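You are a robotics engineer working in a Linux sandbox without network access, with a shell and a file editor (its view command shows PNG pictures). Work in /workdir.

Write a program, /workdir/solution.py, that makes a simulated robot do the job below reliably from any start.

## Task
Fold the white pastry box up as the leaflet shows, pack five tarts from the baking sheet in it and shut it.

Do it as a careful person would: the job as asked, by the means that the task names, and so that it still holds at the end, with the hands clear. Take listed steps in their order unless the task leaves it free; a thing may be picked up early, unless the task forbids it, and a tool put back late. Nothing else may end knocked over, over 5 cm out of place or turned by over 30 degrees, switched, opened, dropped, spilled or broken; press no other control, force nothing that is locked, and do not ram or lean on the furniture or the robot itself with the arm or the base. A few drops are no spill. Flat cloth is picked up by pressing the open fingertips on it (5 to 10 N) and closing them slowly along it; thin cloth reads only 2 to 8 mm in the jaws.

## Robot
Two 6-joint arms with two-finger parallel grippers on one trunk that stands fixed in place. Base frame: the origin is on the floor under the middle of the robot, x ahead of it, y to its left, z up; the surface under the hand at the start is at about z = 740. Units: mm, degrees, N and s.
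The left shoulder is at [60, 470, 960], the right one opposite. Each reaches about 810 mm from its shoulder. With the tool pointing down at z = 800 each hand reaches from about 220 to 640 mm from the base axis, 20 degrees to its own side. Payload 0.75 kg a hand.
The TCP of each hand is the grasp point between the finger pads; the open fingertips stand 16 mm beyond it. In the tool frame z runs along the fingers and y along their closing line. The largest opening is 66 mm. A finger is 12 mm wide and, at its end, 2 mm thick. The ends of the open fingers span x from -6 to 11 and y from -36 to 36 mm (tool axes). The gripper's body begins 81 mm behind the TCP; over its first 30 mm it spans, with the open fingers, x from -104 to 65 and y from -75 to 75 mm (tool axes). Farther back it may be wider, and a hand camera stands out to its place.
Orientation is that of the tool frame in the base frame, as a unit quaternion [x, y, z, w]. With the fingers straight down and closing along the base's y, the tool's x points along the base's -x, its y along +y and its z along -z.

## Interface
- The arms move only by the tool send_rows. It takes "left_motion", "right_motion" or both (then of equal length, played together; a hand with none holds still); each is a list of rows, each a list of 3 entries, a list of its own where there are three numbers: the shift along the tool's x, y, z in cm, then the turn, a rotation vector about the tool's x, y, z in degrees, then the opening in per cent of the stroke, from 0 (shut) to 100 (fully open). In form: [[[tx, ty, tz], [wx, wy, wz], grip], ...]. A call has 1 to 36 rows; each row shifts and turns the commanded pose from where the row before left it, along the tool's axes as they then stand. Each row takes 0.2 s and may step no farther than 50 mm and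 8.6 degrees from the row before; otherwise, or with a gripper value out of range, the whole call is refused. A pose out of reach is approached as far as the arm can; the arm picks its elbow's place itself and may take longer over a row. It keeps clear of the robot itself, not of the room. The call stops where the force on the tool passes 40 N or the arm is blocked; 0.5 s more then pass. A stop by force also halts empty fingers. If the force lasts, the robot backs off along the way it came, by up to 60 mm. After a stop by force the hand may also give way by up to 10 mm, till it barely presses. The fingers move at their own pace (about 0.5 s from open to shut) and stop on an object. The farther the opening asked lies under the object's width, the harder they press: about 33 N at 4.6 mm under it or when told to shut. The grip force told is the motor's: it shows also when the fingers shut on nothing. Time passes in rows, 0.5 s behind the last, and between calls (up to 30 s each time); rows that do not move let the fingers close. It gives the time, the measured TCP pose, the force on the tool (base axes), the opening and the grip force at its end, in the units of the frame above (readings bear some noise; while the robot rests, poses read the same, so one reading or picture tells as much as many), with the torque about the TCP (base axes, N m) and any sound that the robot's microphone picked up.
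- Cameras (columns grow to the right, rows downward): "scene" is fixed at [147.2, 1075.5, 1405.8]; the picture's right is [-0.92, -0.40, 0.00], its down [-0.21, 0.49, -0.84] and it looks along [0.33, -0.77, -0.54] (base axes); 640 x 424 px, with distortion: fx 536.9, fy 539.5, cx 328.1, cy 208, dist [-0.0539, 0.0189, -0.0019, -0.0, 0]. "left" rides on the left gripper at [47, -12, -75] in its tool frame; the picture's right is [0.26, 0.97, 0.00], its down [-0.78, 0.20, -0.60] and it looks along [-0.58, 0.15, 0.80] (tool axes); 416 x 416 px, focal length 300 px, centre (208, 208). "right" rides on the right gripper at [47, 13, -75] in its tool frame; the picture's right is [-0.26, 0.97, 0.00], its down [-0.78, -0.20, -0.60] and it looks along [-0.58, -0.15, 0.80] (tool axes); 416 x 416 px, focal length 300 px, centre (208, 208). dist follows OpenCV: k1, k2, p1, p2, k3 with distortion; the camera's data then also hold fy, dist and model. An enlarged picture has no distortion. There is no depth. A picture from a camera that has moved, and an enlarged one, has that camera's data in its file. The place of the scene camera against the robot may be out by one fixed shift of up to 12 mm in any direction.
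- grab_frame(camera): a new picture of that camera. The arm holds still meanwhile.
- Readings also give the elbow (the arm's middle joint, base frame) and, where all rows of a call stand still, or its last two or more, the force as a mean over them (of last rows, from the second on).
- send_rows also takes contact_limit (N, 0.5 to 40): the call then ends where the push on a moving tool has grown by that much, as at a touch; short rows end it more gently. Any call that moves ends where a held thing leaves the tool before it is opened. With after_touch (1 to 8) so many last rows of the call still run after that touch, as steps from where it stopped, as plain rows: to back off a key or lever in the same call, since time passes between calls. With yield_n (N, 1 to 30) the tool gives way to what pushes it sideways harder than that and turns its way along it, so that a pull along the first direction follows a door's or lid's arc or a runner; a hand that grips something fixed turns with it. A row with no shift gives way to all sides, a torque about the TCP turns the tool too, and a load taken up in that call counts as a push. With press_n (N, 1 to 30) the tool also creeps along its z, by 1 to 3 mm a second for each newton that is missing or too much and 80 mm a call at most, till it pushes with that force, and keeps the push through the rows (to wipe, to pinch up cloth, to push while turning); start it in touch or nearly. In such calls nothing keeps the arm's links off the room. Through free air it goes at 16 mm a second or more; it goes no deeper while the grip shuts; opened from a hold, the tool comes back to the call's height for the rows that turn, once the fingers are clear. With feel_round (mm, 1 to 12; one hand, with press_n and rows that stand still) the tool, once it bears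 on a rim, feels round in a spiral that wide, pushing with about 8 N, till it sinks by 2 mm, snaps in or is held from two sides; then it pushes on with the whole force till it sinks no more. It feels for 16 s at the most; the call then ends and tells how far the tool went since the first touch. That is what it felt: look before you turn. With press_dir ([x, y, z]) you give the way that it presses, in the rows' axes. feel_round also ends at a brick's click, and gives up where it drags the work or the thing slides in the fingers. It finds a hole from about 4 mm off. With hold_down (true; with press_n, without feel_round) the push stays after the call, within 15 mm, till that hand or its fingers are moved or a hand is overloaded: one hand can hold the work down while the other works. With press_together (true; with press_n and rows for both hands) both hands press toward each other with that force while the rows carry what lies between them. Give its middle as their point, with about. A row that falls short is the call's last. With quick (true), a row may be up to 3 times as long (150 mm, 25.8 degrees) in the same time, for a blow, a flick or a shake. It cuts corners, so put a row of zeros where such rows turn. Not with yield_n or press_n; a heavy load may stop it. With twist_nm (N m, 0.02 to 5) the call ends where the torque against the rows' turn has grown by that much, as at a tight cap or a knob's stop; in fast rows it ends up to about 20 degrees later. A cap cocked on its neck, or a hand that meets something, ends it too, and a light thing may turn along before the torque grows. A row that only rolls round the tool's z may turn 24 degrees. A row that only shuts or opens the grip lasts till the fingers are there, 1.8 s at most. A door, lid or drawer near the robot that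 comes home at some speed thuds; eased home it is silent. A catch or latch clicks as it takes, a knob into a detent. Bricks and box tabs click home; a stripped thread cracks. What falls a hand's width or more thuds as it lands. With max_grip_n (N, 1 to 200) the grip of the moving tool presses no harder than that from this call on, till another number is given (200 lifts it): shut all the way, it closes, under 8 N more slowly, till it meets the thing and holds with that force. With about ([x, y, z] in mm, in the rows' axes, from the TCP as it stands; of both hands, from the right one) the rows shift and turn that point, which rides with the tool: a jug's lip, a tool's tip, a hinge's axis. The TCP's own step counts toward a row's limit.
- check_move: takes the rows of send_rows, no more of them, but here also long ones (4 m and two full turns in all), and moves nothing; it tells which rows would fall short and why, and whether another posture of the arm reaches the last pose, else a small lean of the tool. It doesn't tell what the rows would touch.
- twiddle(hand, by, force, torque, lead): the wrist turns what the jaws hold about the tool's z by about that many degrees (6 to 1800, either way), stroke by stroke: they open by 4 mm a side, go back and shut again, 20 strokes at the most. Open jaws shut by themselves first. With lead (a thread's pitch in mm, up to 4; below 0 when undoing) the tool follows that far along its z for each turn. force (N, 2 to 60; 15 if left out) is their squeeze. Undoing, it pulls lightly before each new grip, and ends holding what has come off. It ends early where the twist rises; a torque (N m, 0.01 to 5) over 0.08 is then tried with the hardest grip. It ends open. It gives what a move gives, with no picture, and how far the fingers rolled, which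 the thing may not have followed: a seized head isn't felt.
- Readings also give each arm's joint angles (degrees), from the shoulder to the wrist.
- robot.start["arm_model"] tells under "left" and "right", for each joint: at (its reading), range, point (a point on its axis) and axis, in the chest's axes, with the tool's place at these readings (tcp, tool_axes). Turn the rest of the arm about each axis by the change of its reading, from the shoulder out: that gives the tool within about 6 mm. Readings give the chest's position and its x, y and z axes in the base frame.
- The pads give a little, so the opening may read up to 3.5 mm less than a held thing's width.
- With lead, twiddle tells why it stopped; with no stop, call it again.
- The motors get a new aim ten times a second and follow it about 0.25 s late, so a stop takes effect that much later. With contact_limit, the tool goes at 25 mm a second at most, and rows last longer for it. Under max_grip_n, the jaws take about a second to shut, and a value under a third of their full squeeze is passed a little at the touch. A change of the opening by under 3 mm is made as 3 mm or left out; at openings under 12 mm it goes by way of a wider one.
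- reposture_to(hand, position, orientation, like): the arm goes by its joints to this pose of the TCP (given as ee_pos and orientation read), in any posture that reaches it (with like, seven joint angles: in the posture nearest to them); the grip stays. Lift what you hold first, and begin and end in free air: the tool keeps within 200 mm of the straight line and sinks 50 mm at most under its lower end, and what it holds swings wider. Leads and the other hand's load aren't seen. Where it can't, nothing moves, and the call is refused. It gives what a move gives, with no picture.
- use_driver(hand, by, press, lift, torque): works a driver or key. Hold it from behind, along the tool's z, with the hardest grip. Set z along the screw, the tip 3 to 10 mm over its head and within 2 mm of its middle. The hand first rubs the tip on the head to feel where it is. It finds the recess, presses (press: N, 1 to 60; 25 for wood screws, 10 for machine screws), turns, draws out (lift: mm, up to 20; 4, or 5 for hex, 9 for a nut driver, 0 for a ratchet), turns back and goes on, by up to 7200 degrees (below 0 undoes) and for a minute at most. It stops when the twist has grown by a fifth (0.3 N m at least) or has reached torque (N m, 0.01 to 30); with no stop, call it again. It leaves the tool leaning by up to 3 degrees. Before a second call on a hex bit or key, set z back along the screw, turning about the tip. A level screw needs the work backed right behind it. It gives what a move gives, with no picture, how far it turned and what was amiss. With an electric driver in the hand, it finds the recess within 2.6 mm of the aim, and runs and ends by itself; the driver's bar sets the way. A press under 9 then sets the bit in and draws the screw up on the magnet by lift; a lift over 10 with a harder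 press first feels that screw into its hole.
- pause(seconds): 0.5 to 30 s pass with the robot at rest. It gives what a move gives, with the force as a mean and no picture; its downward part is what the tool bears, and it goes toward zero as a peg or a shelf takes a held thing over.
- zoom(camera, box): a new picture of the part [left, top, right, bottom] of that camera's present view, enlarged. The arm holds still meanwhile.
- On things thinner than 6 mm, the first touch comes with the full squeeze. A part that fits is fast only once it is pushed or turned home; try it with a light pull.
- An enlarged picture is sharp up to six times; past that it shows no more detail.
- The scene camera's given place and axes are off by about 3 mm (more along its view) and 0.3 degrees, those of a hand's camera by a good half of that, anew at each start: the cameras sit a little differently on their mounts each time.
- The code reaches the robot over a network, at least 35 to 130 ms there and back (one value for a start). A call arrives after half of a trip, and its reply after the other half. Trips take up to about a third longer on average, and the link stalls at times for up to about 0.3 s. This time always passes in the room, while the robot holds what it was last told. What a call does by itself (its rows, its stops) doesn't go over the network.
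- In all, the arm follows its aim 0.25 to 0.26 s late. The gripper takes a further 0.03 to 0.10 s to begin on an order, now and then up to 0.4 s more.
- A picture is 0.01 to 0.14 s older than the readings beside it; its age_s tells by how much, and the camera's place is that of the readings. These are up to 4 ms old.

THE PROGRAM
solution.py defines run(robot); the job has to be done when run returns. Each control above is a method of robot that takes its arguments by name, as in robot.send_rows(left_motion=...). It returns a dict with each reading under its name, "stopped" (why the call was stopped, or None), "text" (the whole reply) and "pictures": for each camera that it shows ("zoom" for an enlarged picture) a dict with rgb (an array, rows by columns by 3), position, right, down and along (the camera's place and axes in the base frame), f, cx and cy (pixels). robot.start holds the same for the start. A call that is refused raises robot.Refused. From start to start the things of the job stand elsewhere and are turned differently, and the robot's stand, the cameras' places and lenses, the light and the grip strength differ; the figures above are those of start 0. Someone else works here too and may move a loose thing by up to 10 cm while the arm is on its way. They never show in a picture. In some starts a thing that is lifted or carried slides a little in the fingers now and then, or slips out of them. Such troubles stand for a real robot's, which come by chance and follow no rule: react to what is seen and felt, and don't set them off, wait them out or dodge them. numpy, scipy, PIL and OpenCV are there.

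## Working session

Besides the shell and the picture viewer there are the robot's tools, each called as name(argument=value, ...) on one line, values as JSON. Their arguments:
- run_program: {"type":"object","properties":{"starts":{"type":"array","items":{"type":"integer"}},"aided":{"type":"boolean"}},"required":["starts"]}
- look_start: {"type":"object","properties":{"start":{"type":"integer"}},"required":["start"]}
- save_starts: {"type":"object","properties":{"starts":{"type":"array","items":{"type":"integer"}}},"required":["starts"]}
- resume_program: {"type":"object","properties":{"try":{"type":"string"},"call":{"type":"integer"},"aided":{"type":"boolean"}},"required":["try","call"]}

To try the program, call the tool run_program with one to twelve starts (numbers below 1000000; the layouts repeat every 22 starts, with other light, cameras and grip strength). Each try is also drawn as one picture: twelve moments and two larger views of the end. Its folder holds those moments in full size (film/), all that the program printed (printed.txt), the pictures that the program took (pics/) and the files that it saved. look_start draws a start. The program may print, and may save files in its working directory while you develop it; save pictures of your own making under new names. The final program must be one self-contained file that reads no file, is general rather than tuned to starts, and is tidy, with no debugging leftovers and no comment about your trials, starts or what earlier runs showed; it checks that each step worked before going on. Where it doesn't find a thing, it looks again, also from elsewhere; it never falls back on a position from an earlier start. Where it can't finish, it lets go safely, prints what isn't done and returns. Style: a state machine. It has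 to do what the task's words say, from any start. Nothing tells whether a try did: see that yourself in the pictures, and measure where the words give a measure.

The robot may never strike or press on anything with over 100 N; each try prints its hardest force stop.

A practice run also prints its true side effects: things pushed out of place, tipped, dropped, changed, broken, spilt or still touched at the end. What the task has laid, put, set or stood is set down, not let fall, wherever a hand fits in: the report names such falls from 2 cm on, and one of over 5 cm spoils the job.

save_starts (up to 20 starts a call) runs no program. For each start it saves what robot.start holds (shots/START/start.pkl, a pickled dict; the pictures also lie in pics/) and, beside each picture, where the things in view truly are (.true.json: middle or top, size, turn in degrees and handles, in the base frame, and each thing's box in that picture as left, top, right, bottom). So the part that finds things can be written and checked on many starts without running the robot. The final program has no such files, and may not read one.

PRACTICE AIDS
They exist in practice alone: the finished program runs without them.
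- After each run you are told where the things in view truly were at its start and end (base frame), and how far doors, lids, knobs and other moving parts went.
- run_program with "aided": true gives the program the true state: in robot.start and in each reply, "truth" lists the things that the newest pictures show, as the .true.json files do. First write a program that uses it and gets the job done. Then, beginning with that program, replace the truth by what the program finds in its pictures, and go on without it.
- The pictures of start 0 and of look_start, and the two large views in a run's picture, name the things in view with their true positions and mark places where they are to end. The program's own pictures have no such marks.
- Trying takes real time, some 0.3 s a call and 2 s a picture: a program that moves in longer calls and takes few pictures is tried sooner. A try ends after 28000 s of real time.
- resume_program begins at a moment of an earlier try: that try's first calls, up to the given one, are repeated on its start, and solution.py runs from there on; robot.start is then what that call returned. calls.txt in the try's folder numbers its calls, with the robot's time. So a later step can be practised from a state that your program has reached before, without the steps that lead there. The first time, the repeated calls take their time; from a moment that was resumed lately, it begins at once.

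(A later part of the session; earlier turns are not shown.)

run_program(starts=[2,4,12,19], aided=true)

```text
start 2: the program crashed; ended at 5 s after 5 calls; force stops 0; side effects: none; picture: runs/017_start2/film.png
truly, at the start (base frame, mm): white pastry box middle [387.0, 241.0, 741.0], turned -88.0 degrees; tart middle [484.0, -177.0, 753.0], turned -16.0 degrees; white pastry box inside top [388.0, 241.0, 743.0], turned -88.0 degrees; tart middle [478.0, -97.0, 753.0], turned -96.0 degrees; tart middle [401.0, -143.0, 753.0], turned -56.0 degrees; tart middle [396.0, -63.0, 753.0], turned -136.0 degrees; tart middle [473.0, -17.0, 753.0], turned -176.0 degrees; white pastry box front wall middle [290.0, 238.0, 741.0], turned to -0.0 degrees (shut 90.0, open 0.0); white pastry box wall top middle [264.0, 238.0, 741.0], turned to -0.0 degrees (shut 90.0, open 0.0); white pastry box right side middle [390.0, 120.0, 741.0], turned to 0.0 degrees (shut 90.0, open 0.0); white pastry box inner wall middle [239.0, 237.0, 741.0], turned to 0.0 degrees (shut 90.0, open 0.0); white pastry box right front ear middle [291.0, 117.0, 741.0], turned to -0.0 degrees (shut 90.0, open 0.0); white pastry box back wall middle [483.0, 244.0, 741.0], turned to -0.0 degrees (shut 90.0, open 0.0); white pastry box left side middle [383.0, 363.0, 741.0], turned to 0.0 degrees (shut 90.0, open 0.0); white pastry box left front ear middle [284.0, 360.0, 741.0], turned to -0.0 degrees (shut 90.0, open 0.0); white pastry box right back ear middle [486.0, 123.0, 741.0], turned to 0.0 degrees (shut 90.0, open 0.0)
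truly, at the end (base frame, mm): white pastry box middle [387.0, 241.0, 741.0], turned -88.0 degrees; tart middle [484.0, -177.0, 753.0], turned -16.0 degrees; white pastry box inside top [388.0, 241.0, 743.0], turned -88.0 degrees; tart middle [478.0, -97.0, 753.0], turned -96.0 degrees; tart middle [401.0, -143.0, 753.0], turned -56.0 degrees; tart middle [473.0, -17.0, 753.0], turned -176.0 degrees; white pastry box front wall middle [290.0, 238.0, 741.0], turned to -0.0 degrees (shut 90.0, open 0.0); white pastry box wall top middle [264.0, 238.0, 741.0], turned to -0.0 degrees (shut 90.0, open 0.0); white pastry box inner wall middle [239.0, 237.0, 741.0], turned to 0.0 degrees (shut 90.0, open 0.0); white pastry box left front ear middle [284.0, 360.0, 741.0], turned to -0.0 degrees (shut 90.0, open 0.0); white pastry box right front ear middle [291.0, 117.0, 741.0], turned to -0.0 degrees (shut 90.0, open 0.0); white pastry box left side middle [383.0, 363.0, 741.0], turned to 0.0 degrees (shut 90.0, open 0.0); white pastry box right side middle [390.0, 120.0, 741.0], turned to 0.0 degrees (shut 90.0, open 0.0); white pastry box back wall middle [483.0, 244.0, 741.0], turned to -0.0 degrees (shut 90.0, open 0.0); white pastry box left back ear middle [479.0, 365.0, 741.0], turned to 0.0 degrees (shut 90.0, open 0.0); white pastry box right back ear middle [486.0, 123.0, 741.0], turned to 0.0 degrees (shut 90.0, open 0.0)
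truly, parts that move: white pastry box front wall turns from 90 (shut) to 0 (open) degrees: -0 at the start, -0 to -0 on the way, -0 at the end; white pastry box wall top turns from 90 (shut) to 0 (open) degrees: -0 at the start, -0 to -0 on the way, -0 at the end; white pastry box right side turns from 90 (shut) to 0 (open) degrees: 0 at the start, 0 to 0 on the way, 0 at the end; white pastry box inner wall turns from 90 (shut) to 0 (open) degrees: 0 at the start, 0 to 0 on the way, 0 at the end; white pastry box right front ear turns from 90 (shut) to 0 (open) degrees: -0 at the start, -0 to -0 on the way, -0 at the end; white pastry box back wall turns from 90 (shut) to 0 (open) degrees: -0 at the start, -0 to -0 on the way, -0 at the end; white pastry box left side turns from 90 (shut) to 0 (open) degrees: 0 at the start, 0 to 0 on the way, 0 at the end; white pastry box left front ear turns from 90 (shut) to 0 (open) degrees: -0 at the start, -0 to -0 on the way, -0 at the end
Traceback (most recent call last):
  File "solution.py", line 782, in run
    g=Rig(Counted(robot)); b=g.belief; calib(g,('left',)); mark(g,'cal')
                                       ~~~~~^^^^^^^^^^^^^
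  File "solution.py", line 729, in calib
    try: g.move(h,T,mm=45,degrees=8)
         ~~~~~~^^^^^^^^^^^^^^^^^^^^^
  File "solution.py", line 608, in move
    self.play({hand: self.plan(hand, stops, mm, degrees)}, **options)
    ~~~~~~~~~^^^^^^^^^^^^^^^^^^^^^^^^^^^^^^^^^^^^^^^^^^^^^^^^^^^^^^^^
  File "solution.py", line 601, in play
    self.read(self.robot.send_rows(**motions, **options))
              ~~~~~~~~~~~~~~~~~~~~^^^^^^^^^^^^^^^^^^^^^^
  File "solution.py", line 659, in f
    out=getattr(s.r,k)(**kw); s.n+=1
Refused: row 1 steps farther than a row can; nothing moved

start 4: the program crashed; ended at 25 s after 21 calls; force stops 0; side effects: tart box is still touched; tart box right side is still touched; picture: runs/017_start4/film.png
truly, at the start (base frame, mm): white pastry box middle [365.0, 339.0, 741.0], turned -87.0 degrees; tart middle [331.0, -10.0, 753.0], turned -164.0 degrees; white pastry box inside top [367.0, 339.0, 743.0], turned -87.0 degrees; tart middle [424.0, -140.0, 753.0], turned 36.0 degrees; tart middle [466.0, -61.0, 753.0], turned 76.0 degrees; tart middle [378.0, -75.0, 753.0], turned 116.0 degrees; tart middle [419.0, 4.0, 753.0], turned 156.0 degrees; baking sheet middle [410.0, -52.0, 744.0], turned 36.0 degrees; white pastry box right side middle [370.0, 218.0, 741.0], turned to 0.0 degrees (shut 90.0, open 0.0); white pastry box right front ear middle [271.0, 214.0, 741.0], turned to -0.0 degrees (shut 90.0, open 0.0); white pastry box right back ear middle [466.0, 222.0, 741.0], turned to 0.0 degrees (shut 90.0, open 0.0); white pastry box front wall middle [268.0, 335.0, 741.0], turned to -0.0 degrees (shut 90.0, open 0.0); white pastry box wall top middle [243.0, 334.0, 741.0], turned to -0.0 degrees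 (shut 90.0, open 0.0); white pastry box back wall middle [462.0, 344.0, 741.0], turned to -0.0 degrees (shut 90.0, open 0.0); white pastry box inner wall middle [217.0, 333.0, 741.0], turned to 0.0 degrees (shut 90.0, open 0.0); white pastry box right lid wing middle [561.0, 236.0, 741.0], turned to 0.0 degrees (shut 90.0, open 0.0)
truly, at the end (base frame, mm): white pastry box middle [365.0, 338.0, 741.0], turned -87.0 degrees; tart middle [331.0, -10.0, 753.0], turned -164.0 degrees; white pastry box inside top [367.0, 338.0, 743.0], turned -87.0 degrees; tart middle [424.0, -140.0, 753.0], turned 36.0 degrees; tart middle [378.0, -75.0, 753.0], turned 116.0 degrees; tart middle [419.0, 4.0, 753.0], turned 156.0 degrees; white pastry box right side middle [370.0, 217.0, 742.0], turned to 0.8 degrees (shut 90.0, open 0.0); white pastry box right front ear middle [271.0, 212.0, 742.0], turned to 0.0 degrees (shut 90.0, open 0.0); white pastry box right back ear middle [467.0, 221.0, 742.0], turned to 0.0 degrees (shut 90.0, open 0.0); white pastry box front wall middle [268.0, 334.0, 742.0], turned to 0.0 degrees (shut 90.0, open 0.0); white pastry box back wall middle [462.0, 343.0, 741.0], turned to 0.0 degrees (shut 90.0, open 0.0); white pastry box wall top middle [242.0, 332.0, 742.0], turned to -0.0 degrees (shut 90.0, open 0.0); white pastry box inner wall middle [217.0, 331.0, 742.0], turned to -0.0 degrees (shut 90.0, open 0.0); white pastry box right lid wing middle [561.0, 235.0, 742.0], turned to 0.0 degrees (shut 90.0, open 0.0); white pastry box lid middle [553.0, 347.0, 742.0], turned to -0.0 degrees (shut 90.0, open 0.0); white pastry box left side middle [359.0, 460.0, 742.0], turned to 0.0 degrees (shut 90.0, open 0.0)
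truly, parts that move: white pastry box right side turns from 90 (shut) to 0 (open) degrees: 0 at the start, 0 to 0.8 on the way, 0.8 at the end; white pastry box right front ear turns from 90 (shut) to 0 (open) degrees: -0 at the start, -0 to -0 on the way, 0 at the end; white pastry box right back ear turns from 90 (shut) to 0 (open) degrees: 0 at the start, 0 to 0 on the way, 0 at the end; white pastry box front wall turns from 90 (shut) to 0 (open) degrees: -0 at the start, -0 to -0 on the way, 0 at the end; white pastry box wall top turns from 90 (shut) to 0 (open) degrees: -0 at the start, -0 to -0 on the way, -0 at the end; white pastry box back wall turns from 90 (shut) to 0 (open) degrees: -0 at the start, -0 to -0 on the way, 0 at the end; white pastry box inner wall turns from 90 (shut) to 0 (open) degrees: 0 at the start, 0 to 0 on the way, -0 at the end; white pastry box right lid wing turns from 90 (shut) to 0 (open) degrees: 0 at the start, 0 to 0 on the way, 0 at the end
Traceback (most recent call last):
  File "solution.py", line 787, in run
    f=Fold(g,name,0,45,side); nudge(g,f,mode)
                              ~~~~~^^^^^^^^^^
  File "solution.py", line 759, in nudge
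    g.move('left',*[f.stop(d,*f.solve(a,d,1.5,0),12,opening=40) for a in np.arange(3,top+1,4)]); f.where(g,'top')
    ~~~~~~^^^^^^^^^^^^^^^^^^^^^^^^^^^^^^^^^^^^^^^^^^^^^^^^^^^^^^^^^^^^^^^^^^^^^^^^^^^^^^^^^^^^^
  File "solution.py", line 608, in move
    self.play({hand: self.plan(hand, stops, mm, degrees)}, **options)
                     ~~~~~~~~~^^^^^^^^^^^^^^^^^^^^^^^^^^
  File "solution.py", line 589, in plan
    raise Trouble(f'the {hand} hand does not reach {step[:3, 3].round()}')
<run_path>.Trouble: the left hand does not reach [373. 239. 769.]

start 12: the program crashed; ended at 23 s after 19 calls; force stops 0; side effects: tart box is still touched; tart box right side is still touched; picture: runs/017_start12/film.png
truly, at the start (base frame, mm): white pastry box middle [340.0, 175.0, 741.0], turned -84.0 degrees; tart middle [380.0, -123.0, 753.0], turned -108.0 degrees; white pastry box inside top [342.0, 176.0, 743.0], turned -84.0 degrees; tart middle [440.0, -69.0, 753.0], turned 172.0 degrees; tart middle [464.0, -156.0, 753.0], turned -148.0 degrees; tart middle [523.0, -102.0, 753.0], turned 132.0 degrees; tart middle [404.0, -209.0, 753.0], turned -68.0 degrees; white pastry box back wall middle [437.0, 185.0, 741.0], turned to -0.0 degrees (shut 90.0, open 0.0); white pastry box left back ear middle [424.0, 306.0, 741.0], turned to 0.0 degrees (shut 90.0, open 0.0); white pastry box lid middle [528.0, 194.0, 741.0], turned to -0.0 degrees (shut 90.0, open 0.0); white pastry box left side middle [329.0, 296.0, 741.0], turned to 0.0 degrees (shut 90.0, open 0.0); white pastry box right back ear middle [448.0, 64.0, 741.0], turned to 0.0 degrees (shut 90.0, open 0.0); white pastry box left lid wing middle [520.0, 305.0, 741.0], turned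 to 0.0 degrees (shut 90.0, open 0.0); white pastry box right side middle [352.0, 54.0, 741.0], turned to 0.0 degrees (shut 90.0, open 0.0); white pastry box front wall middle [244.0, 166.0, 741.0], turned to -0.0 degrees (shut 90.0, open 0.0); white pastry box right lid wing middle [541.0, 83.0, 741.0], turned to 0.0 degrees (shut 90.0, open 0.0)
truly, at the end (base frame, mm): white pastry box middle [340.0, 174.0, 741.0], turned -84.0 degrees; tart middle [380.0, -123.0, 753.0], turned -108.0 degrees; white pastry box inside top [342.0, 174.0, 743.0], turned -84.0 degrees; tart middle [440.0, -69.0, 753.0], turned 172.0 degrees; tart middle [464.0, -156.0, 753.0], turned -148.0 degrees; tart middle [523.0, -102.0, 753.0], turned 132.0 degrees; tart middle [404.0, -209.0, 753.0], turned -68.0 degrees; white pastry box right side middle [352.0, 53.0, 742.0], turned to 0.9 degrees (shut 90.0, open 0.0); white pastry box right back ear middle [448.0, 63.0, 742.0], turned to 0.1 degrees (shut 90.0, open 0.0); white pastry box right front ear middle [254.0, 43.0, 742.0], turned to 0.0 degrees (shut 90.0, open 0.0); white pastry box front wall middle [244.0, 164.0, 742.0], turned to 0.0 degrees (shut 90.0, open 0.0); white pastry box back wall middle [437.0, 183.0, 741.0], turned to 0.1 degrees (shut 90.0, open 0.0); white pastry box wall top middle [218.0, 162.0, 742.0], turned to -0.0 degrees (shut 90.0, open 0.0); white pastry box inner wall middle [193.0, 159.0, 742.0], turned to -0.0 degrees (shut 90.0, open 0.0); white pastry box right lid wing middle [542.0, 82.0, 742.0], turned to 0.0 degrees (shut 90.0, open 0.0); baking sheet middle [437.0, -126.0, 744.0], turned 132.0 degrees
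truly, parts that move: white pastry box back wall turns from 90 (shut) to 0 (open) degrees: -0 at the start, -0 to 0.1 on the way, 0.1 at the end; white pastry box left back ear turns from 90 (shut) to 0 (open) degrees: 0 at the start, 0 to 0 on the way, 0 at the end; white pastry box lid turns from 90 (shut) to 0 (open) degrees: -0 at the start, -0 to -0 on the way, -0 at the end; white pastry box left side turns from 90 (shut) to 0 (open) degrees: 0 at the start, 0 to 0 on the way, 0 at the end; white pastry box right back ear turns from 90 (shut) to 0 (open) degrees: 0 at the start, 0 to 0.1 on the way, 0.1 at the end; white pastry box left lid wing turns from 90 (shut) to 0 (open) degrees: 0 at the start, 0 to 0 on the way, 0 at the end; white pastry box right side turns from 90 (shut) to 0 (open) degrees: 0 at the start, 0 to 0.9 on the way, 0.9 at the end; white pastry box front wall turns from 90 (shut) to 0 (open) degrees: -0 at the start, -0 to -0 on the way, 0 at the end
Traceback (most recent call last):
  File "solution.py", line 787, in run
    f=Fold(g,name,0,45,side); nudge(g,f,mode)
                              ~~~~~^^^^^^^^^^
  File "solution.py", line 756, in nudge
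    g.move('left',*st); f.where(g,'top')
    ~~~~~~^^^^^^^^^^^^
  File "solution.py", line 608, in move
    self.play({hand: self.plan(hand, stops, mm, degrees)}, **options)
                     ~~~~~~~~~^^^^^^^^^^^^^^^^^^^^^^^^^^
  File "solution.py", line 589, in plan
    raise Trouble(f'the {hand} hand does not reach {step[:3, 3].round()}')
<run_path>.Trouble: the left hand does not reach [347.  73. 771.]

start 19: the program crashed; ended at 24 s after 18 calls; force stops 0; side effects: tart box is still touched; tart box right side is still touched; picture: runs/017_start19/film.png
truly, at the start (base frame, mm): white pastry box middle [396.0, 314.0, 741.0], turned -95.0 degrees; tart middle [437.0, -59.0, 753.0], turned 85.0 degrees; white pastry box inside top [398.0, 314.0, 743.0], turned -95.0 degrees; tart middle [445.0, -139.0, 753.0], turned 5.0 degrees; tart middle [513.0, -12.0, 753.0], turned 125.0 degrees; tart middle [430.0, 20.0, 753.0], turned 165.0 degrees; tart middle [520.0, -92.0, 753.0], turned 45.0 degrees; white pastry box right side middle [385.0, 193.0, 741.0], turned to 0.0 degrees (shut 90.0, open 0.0); white pastry box right back ear middle [481.0, 184.0, 741.0], turned to 0.0 degrees (shut 90.0, open 0.0); white pastry box back wall middle [493.0, 305.0, 741.0], turned to -0.0 degrees (shut 90.0, open 0.0); white pastry box right front ear middle [286.0, 202.0, 741.0], turned to -0.0 degrees (shut 90.0, open 0.0); white pastry box front wall middle [300.0, 323.0, 741.0], turned to -0.0 degrees (shut 90.0, open 0.0); white pastry box right lid wing middle [576.0, 185.0, 741.0], turned to 0.0 degrees (shut 90.0, open 0.0); white pastry box wall top middle [274.0, 325.0, 741.0], turned to -0.0 degrees (shut 90.0, open 0.0); white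 pastry box lid middle [584.0, 297.0, 741.0], turned to 0.0 degrees (shut 90.0, open 0.0); white pastry box inner wall middle [249.0, 328.0, 741.0], turned to 0.0 degrees (shut 90.0, open 0.0)
truly, at the end (base frame, mm): white pastry box middle [396.0, 313.0, 741.0], turned -95.0 degrees; tart middle [437.0, -59.0, 753.0], turned 85.0 degrees; white pastry box inside top [398.0, 313.0, 743.0], turned -95.0 degrees; tart middle [445.0, -139.0, 753.0], turned 5.0 degrees; tart middle [513.0, -12.0, 753.0], turned 125.0 degrees; tart middle [430.0, 20.0, 753.0], turned 165.0 degrees; tart middle [520.0, -92.0, 753.0], turned 45.0 degrees; white pastry box right side middle [385.0, 192.0, 742.0], turned to 0.6 degrees (shut 90.0, open 0.0); white pastry box right front ear middle [286.0, 201.0, 742.0], turned to 0.0 degrees (shut 90.0, open 0.0); white pastry box right back ear middle [481.0, 184.0, 742.0], turned to 0.1 degrees (shut 90.0, open 0.0); white pastry box front wall middle [300.0, 322.0, 742.0], turned to 0.0 degrees (shut 90.0, open 0.0); white pastry box back wall middle [493.0, 304.0, 741.0], turned to 0.1 degrees (shut 90.0, open 0.0); white pastry box wall top middle [274.0, 324.0, 742.0], turned to 0.0 degrees (shut 90.0, open 0.0); white pastry box inner wall middle [249.0, 327.0, 742.0], turned to -0.0 degrees (shut 90.0, open 0.0); white pastry box right lid wing middle [576.0, 185.0, 742.0], turned to 0.0 degrees (shut 90.0, open 0.0); white pastry box lid middle [584.0, 296.0, 742.0], turned to -0.0 degrees (shut 90.0, open 0.0)
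truly, parts that move: white pastry box right side turns from 90 (shut) to 0 (open) degrees: 0 at the start, 0 to 0.6 on the way, 0.6 at the end; white pastry box right back ear turns from 90 (shut) to 0 (open) degrees: 0 at the start, 0 to 0.1 on the way, 0.1 at the end; white pastry box back wall turns from 90 (shut) to 0 (open) degrees: -0 at the start, -0 to 0.1 on the way, 0.1 at the end; white pastry box right front ear turns from 90 (shut) to 0 (open) degrees: -0 at the start, -0 to -0 on the way, 0 at the end; white pastry box front wall turns from 90 (shut) to 0 (open) degrees: -0 at the start, -0 to -0 on the way, 0 at the end; white pastry box right lid wing turns from 90 (shut) to 0 (open) degrees: 0 at the start, 0 to 0 on the way, 0 at the end; white pastry box wall top turns from 90 (shut) to 0 (open) degrees: -0 at the start, -0 to -0 on the way, 0 at the end; white pastry box lid turns from 90 (shut) to 0 (open) degrees: 0 at the start, 0 to 0 on the way, -0 at the end
Traceback (most recent call last):
  File "solution.py", line 787, in run
    f=Fold(g,name,0,45,side); nudge(g,f,mode)
                              ~~~~~^^^^^^^^^^
  File "solution.py", line 759, in nudge
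    g.move('left',*[f.stop(d,*f.solve(a,d,1.5,0),12,opening=40) for a in np.arange(3,top+1,4)]); f.where(g,'top')
    ~~~~~~^^^^^^^^^^^^^^^^^^^^^^^^^^^^^^^^^^^^^^^^^^^^^^^^^^^^^^^^^^^^^^^^^^^^^^^^^^^^^^^^^^^^^
  File "solution.py", line 608, in move
    self.play({hand: self.plan(hand, stops, mm, degrees)}, **options)
                     ~~~~~~~~~^^^^^^^^^^^^^^^^^^^^^^^^^^
  File "solution.py", line 589, in plan
    raise Trouble(f'the {hand} hand does not reach {step[:3, 3].round()}')
<run_path>.Trouble: the left hand does not reach [387. 211. 769.]
```

```bash
cd /workdir; for s in 2 4 12 19; do echo "#### $s"; cut -c1-230 runs/017_start$s/log.txt | tail -n +7; done
```

```text
#### 2
#### 4
box[365.0, 339.0, 741.0],3.0,tilt0
MARK cal call 14 clock 16.3
===== sideR 7
above A [ -0.6 -20.5   9.9] B [-0.7 47.9  6. ] phi -3.3 gap 66.0 grip 0.1 F [-1.4  0.9  0.1]
down A [  0.3 -19.    1.2] B [-0.5 48.9 -1.7] phi -2.4 gap 65.4 grip 0.1 F [-1.8  2.5 15.8]
squeeze A [  0.6 -17.7   0.8] B [-0.2 46.6 -1.2] phi -1.7 gap 61.9 grip 5.3 F [ 6.1 -4.9  4.5]
#### 12
box[340.0, 175.0, 741.0],6.0,tilt0
MARK cal call 14 clock 16.3
===== sideR pos
above A [ -0.6 -19.    9.6] B [-0.8 49.5  6.1] phi -2.9 gap 66.0 grip 0.0 F [-2.9  4.   0.4]
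down A [ -1.4 -18.5   0.5] B [-1.9 49.8 -2.5] phi -2.6 gap 65.8 grip 0.0 F [ 1.6 -1.7 18.3]
squeeze A [ -1.3 -16.4   0.6] B [-1.9 45.4 -1.6] phi -2.0 gap 59.4 grip 2.5 F [ 5.8 -7.6  5.3]
#### 19
box[396.0, 314.0, 741.0],-5.0,tilt0
MARK cal call 14 clock 17.2
===== sideR 7
above A [  0.7 -20.5   9.8] B [ 0.8 47.8  6.1] phi -3.1 gap 65.9 grip 0.0 F [-1.8  0.7  2.5]
down A [  0.8 -19.4   2.2] B [ 0.9 47.3 -0.6] phi -2.4 gap 64.3 grip 0.1 F [-0.8  2.5 20.8]
squeeze A [  0.9 -18.7   2. ] B [ 0.5 45.9 -0. ] phi -1.8 gap 62.1 grip 6.4 F [ 3.2 -3.5 12.5]
```

```bash
cd /workdir && ls . dev src && wc -l src/* dev/*.py && cat src/a_geometry.py
```

```text
.:
__pycache__
dev
pics
runs
shots
solution.py
src
start0

dev:
a1.py
a2.py
a3.py
a4.py
a5.py
a6.py
a7.py
b.sh
cal1.pkl
calib.py
e1.py
e2.py
e3.py
e4.py
e5.py
e6.py
e7.py
e8.py
fold.py
geo.py
h.py
k0.py
lay.pkl
lay.py
lay2.py
leaf.png
m0.png
m1.png
mont.py
sheet.py
stitch.py
top.png
top.py
top_raw.png
v.png
v0.py

src:
a_geometry.py
b_vision.py
c_rig.py
  231 src/a_geometry.py
  261 src/b_vision.py
  156 src/c_rig.py
   18 dev/a1.py
   16 dev/a2.py
   31 dev/a3.py
   14 dev/a4.py
   13 dev/a5.py
   11 dev/a6.py
   27 dev/a7.py
   17 dev/calib.py
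   24 dev/e1.py
   22 dev/e2.py
   35 dev/e3.py
   23 dev/e4.py
   19 dev/e5.py
   11 dev/e6.py
   25 dev/e7.py
   13 dev/e8.py
   47 dev/fold.py
   16 dev/geo.py
   68 dev/h.py
   71 dev/k0.py
   11 dev/lay.py
   20 dev/lay2.py
   20 dev/mont.py
   11 dev/sheet.py
   15 dev/stitch.py
   20 dev/top.py
  126 dev/v0.py
 1392 total
"""Fold the pastry box, pack five tarts in it and shut it.

Lengths are in mm and crease angles in degrees. The box frame lies in the middle of the floor panel:
u points to the lid, v to the left, w up.
"""
import cv2
import numpy as np
from scipy.spatial.transform import Rotation

TABLE = 740.0
HANDS = ('left', 'right')


# ---------------------------------------------------------------- geometry

def rot(vector):
    return Rotation.from_rotvec(vector).as_matrix()


def rotvec(matrix):
    return Rotation.from_matrix(matrix).as_rotvec()


def rx(degrees):
    return rot([np.radians(degrees), 0, 0])


def ry(degrees):
    return rot([0, np.radians(degrees), 0])


def rz(degrees):
    return rot([0, 0, np.radians(degrees)])


def pose(place=(0, 0, 0), turn=np.eye(3)):
    T = np.eye(4)
    T[:3, :3], T[:3, 3] = turn, place
    return T


def inv(T):
    return pose(-T[:3, :3].T @ T[:3, 3], T[:3, :3].T)


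def apply(T, points):
    return np.asarray(points, float) @ T[:3, :3].T + T[:3, 3]


def from_twist(x):
    return pose(x[:3], rot(x[3:6]))


def to_twist(T):
    return np.r_[T[:3, 3], rotvec(T[:3, :3])]


def from_axes(place, x, y, z):
    return pose(place, Rotation.from_matrix(np.array([x, y, z], float).T).as_matrix())


def tool(yaw=0, lean=0, toward=0):
    """Fingers down and turned by yaw, then leaning so that they point toward the given bearing."""
    return rz(toward) @ ry(-lean) @ rz(yaw - toward) @ np.diag([-1.0, 1, -1])


def between(A, B, mm, degrees, least=1):
    """Even steps from pose A (left out) to pose B."""
    shift, turn = B[:3, 3] - A[:3, 3], rotvec(A[:3, :3].T @ B[:3, :3])
    n = int(np.ceil(max(1, least, np.linalg.norm(shift) / mm, np.degrees(np.linalg.norm(turn)) / degrees)))
    return [pose(A[:3, 3] + shift * k / n, A[:3, :3] @ rot(turn * k / n)) for k in range(1, n + 1)]


class Kinematics:
    """One arm's joints, as its motors read them."""
    JOINTS = [0, 1, 3, 4, 5, 6]

    def __init__(self, model, chest):
        self.home = np.radians(model['at'])[self.JOINTS]
        self.limits = np.radians(model['range'])[self.JOINTS]
        self.points = np.array(model['point'])[self.JOINTS] + chest
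        axes = np.array(model['axis'])[self.JOINTS]
        self.axes = axes / np.linalg.norm(axes, axis=1)[:, None]
        self.tcp = from_axes(np.array(model['tcp']) + chest, *model['tool_axes'])

    def chain(self, q):
        """The tool's pose, with each joint's place and axis."""
        T, points, axes = np.eye(4), [], []
        for point, axis, R in zip(self.points, self.axes, rot(self.axes * (q - self.home)[:, None])):
            points.append(apply(T, point))
            axes.append(T[:3, :3] @ axis)
            T = T @ pose(point - R @ point, R)
        return T @ self.tcp, np.array(points), np.array(axes)

    def forward(self, q):
        return self.chain(q)[0]

    def jacobian(self, q):
        T, points, axes = self.chain(q)
        return T, np.vstack([np.cross(axes, T[:3, 3] - points).T, axes.T])

    def inverse(self, goal, q):
        """The joint angles nearest to q that reach the goal, and by how much they miss it."""
        weight = np.array([1, 1, 1, 200, 200, 200.0])
        for _ in range(30):
            T, J = self.jacobian(q)
            miss = np.r_[goal[:3, 3] - T[:3, 3], rotvec(goal[:3, :3] @ T[:3, :3].T)] * weight
            if np.linalg.norm(miss) < 0.03:
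                break
            J = J * weight[:, None]
            step = np.linalg.solve(J.T @ J + 25 * np.eye(6), J.T @ miss)
            q = np.clip(q + step * min(1, 0.4 / np.abs(step).max()), *self.limits.T)
        return q, np.linalg.norm(miss)


# ---------------------------------------------------------------- the blank

def mirrored(outline):
    return [(u, -v) for u, v in outline[::-1]]


def whole(half):
    return half + mirrored(half)


HALF_CARD = 1.5
SIDE = [(71, 99), (71, 144), (-71, 144), (-71, 99)]
FRONT_EAR = [(-71, 102.3), (-71, 142.4), (-109.5, 142.4), (-129.3, 132.4), (-129.3, 102.3)]
BACK_EAR = [(71, 142.4), (71, 102.3), (123.5, 102.3), (123.5, 132.4), (103.5, 142.4)]
WING = [(250.2, 94.5), (236.4, 131.2), (166.7, 131.2), (152, 124), (140.5, 116.5), (132.4, 109), (127.5, 101),
        (125.7, 94.5)]
INNER = [(-126, 96.5), (-168.8, 93.7), (-168.8, 71.5), (-171.8, 70), (-171.8, 38.7), (-168.8, 37)]
SLOT = [(-69.5, 36.3), (-69.5, 72.8), (-65, 72.8), (-65, 36.3)]
# name: the panel it hangs on, a point of its crease, the crease's axis, its outline in the flat blank
PANELS = {
    'floor': (None, (0, 0), (1, 0), whole([(74, 99), (-74, 99)])),
    'sideL': ('floor', (0, 99), (1, 0), SIDE),
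    'sideR': ('floor', (0, -99), (-1, 0), mirrored(SIDE)),
    'earFL': ('sideL', (-71, 0), (0, 1), FRONT_EAR),
    'earFR': ('sideR', (-71, 0), (0, 1), mirrored(FRONT_EAR)),
    'earBL': ('sideL', (71, 0), (0, -1), BACK_EAR),
    'earBR': ('sideR', (71, 0), (0, -1), mirrored(BACK_EAR)),
    'front': ('floor', (-74, 0), (0, 1), whole([(-74, 100.5), (-119, 100.5)])),
    'top': ('front', (-119, 0), (0, 1), whole([(-119, 96.5), (-126, 96.5)])),
    'inner': ('top', (-126, 0), (0, 1), whole(INNER)),
    'back': ('floor', (74, 0), (0, -1), whole([(119.5, 99.2), (74, 99.2)])),
    'lid': ('back', (119.5, 0), (0, -1), whole([(257, 94.5), (119.5, 94.5)])),
    'flap': ('lid', (257, 0), (0, -1), whole([(294.2, 77.6), (257, 89)])),
    'wingL': ('lid', (0, 94.5), (1, 0), WING),
    'wingR': ('lid', (0, -94.5), (-1, 0), mirrored(WING)),
}
INDEX = {name: i for i, name in enumerate(PANELS)}
PARENT = [INDEX.get(panel[0], -1) for panel in PANELS.values()]
PIVOTS = np.array([panel[1] + (0,) for panel in PANELS.values()], float)
AXES = np.array([panel[2] + (0,) for panel in PANELS.values()], float)
MASK_ORIGIN = (180, 150)


def blank_tables():
    """Which creases carry each panel, each panel's mask, and samples of all outlines.

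    A sample holds its panel, its place, its tangent, its outward normal and the panel across a crease (or -1).
    """
    carried = np.zeros((len(PANELS), len(PANELS)), bool)
    masks = np.zeros((len(PANELS), 300, 480), np.uint8)
    for i, panel in enumerate(PANELS.values()):
        cv2.fillPoly(masks[i], [np.int32((np.array(panel[3]) + MASK_ORIGIN) * 16)], 1, shift=4)
        if i:
            carried[i] = carried[PARENT[i]]
            carried[i, i] = True
    samples = []
    for i, panel in enumerate(PANELS.values()):
        joined = [j for j in range(len(PANELS)) if PARENT[j] == i or PARENT[i] == j]
        for loop in [panel[3]] + ([] if i else [SLOT, mirrored(SLOT)]):
            for a, b in zip(np.array(loop, float), np.roll(loop, -1, 0)):
                length = np.linalg.norm(b - a)
                tangent, count = (b - a) / length, int(length / 4)
                outward = np.array([tangent[1], -tangent[0]])
                for k in range(count):
                    place = a + (b - a) * (k + 0.5) / count
                    col, row = np.round(place + 1.2 * outward + MASK_ORIGIN).astype(int)
                    across = [j for j in joined if masks[j, row, col]] + [-1]
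                    samples.append([i, *place, *tangent, *outward, across[0]])
    return carried, masks, np.array(samples)


CARRIED, MASKS, SAMPLES = blank_tables()


def panel_frames(angles):
    """Each panel's move from the flat blank to its folded place, in the box frame."""
    turns = rot(AXES * np.radians(angles)[:, None])
    frames = [np.eye(4)]
    for i in range(1, len(PANELS)):
        frames.append(frames[PARENT[i]] @ pose(PIVOTS[i] - turns[i] @ PIVOTS[i], turns[i]))
    return np.array(frames)


def hidden(frames, eye, points, owners):
    """Which points some panel other than their own hides from the eye."""
    result = np.zeros(len(points), bool)
    for i, frame in enumerate(frames):
        local, e = apply(inv(frame), points), apply(inv(frame), eye)
        for w in (-1.2, 1.2):
            t = (w - local[:, 2]) / (e[2] - local[:, 2] + 1e-9)
            hit = local[:, :2] + t[:, None] * (e[:2] - local[:, :2]) + MASK_ORIGIN
            near = (t > 0.006) & (t < 1) & (owners != i) & (hit > 0).all(1) & (hit < (479, 299)).all(1)
            col, row = np.round(hit[near]).astype(int).T
            result[near] |= MASKS[i, row, col] > 0
    return result


def visible_edges(angles, eye):
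    """Outline samples that the eye sees: panel, place, tangent, outward normal, and whether the edge is cut."""
    frames = panel_frames(angles)
    panel, across = SAMPLES[:, 0].astype(int), SAMPLES[:, 7].astype(int)
    height = np.einsum('ki,ki->k', frames[:, :3, 2], eye - frames[:, :3, 3])
    face = np.sign(height)
    crease, bend = across >= 0, angles[np.maximum(panel, across)]
    shared = crease & (face[panel] == face[across])
    inset = shared * face[panel] * HALF_CARD * np.tan(np.radians(np.clip(bend, -90, 90)) / 2)
    flat = np.c_[SAMPLES[:, 1:3] - SAMPLES[:, 5:7] * inset[:, None], face[panel] * HALF_CARD]
    R = frames[panel, :3, :3]
    points = np.einsum('nij,nj->ni', R, flat) + frames[panel, :3, 3]
    keep = ~crease | ((np.abs(bend) > 35) & (~shared | (panel > across)))
    keep &= np.abs(height[panel]) > 0.1 * np.linalg.norm(eye - points, axis=1)
    keep[keep] = ~hidden(frames, eye, points[keep], panel[keep])
    tangent = np.einsum('nij,nj->ni', R[:, :, :2], SAMPLES[:, 3:5])
    outward = np.einsum('nij,nj->ni', R[:, :, :2], SAMPLES[:, 5:7])
    return panel[keep], points[keep], tangent[keep], outward[keep], ~crease[keep]
```

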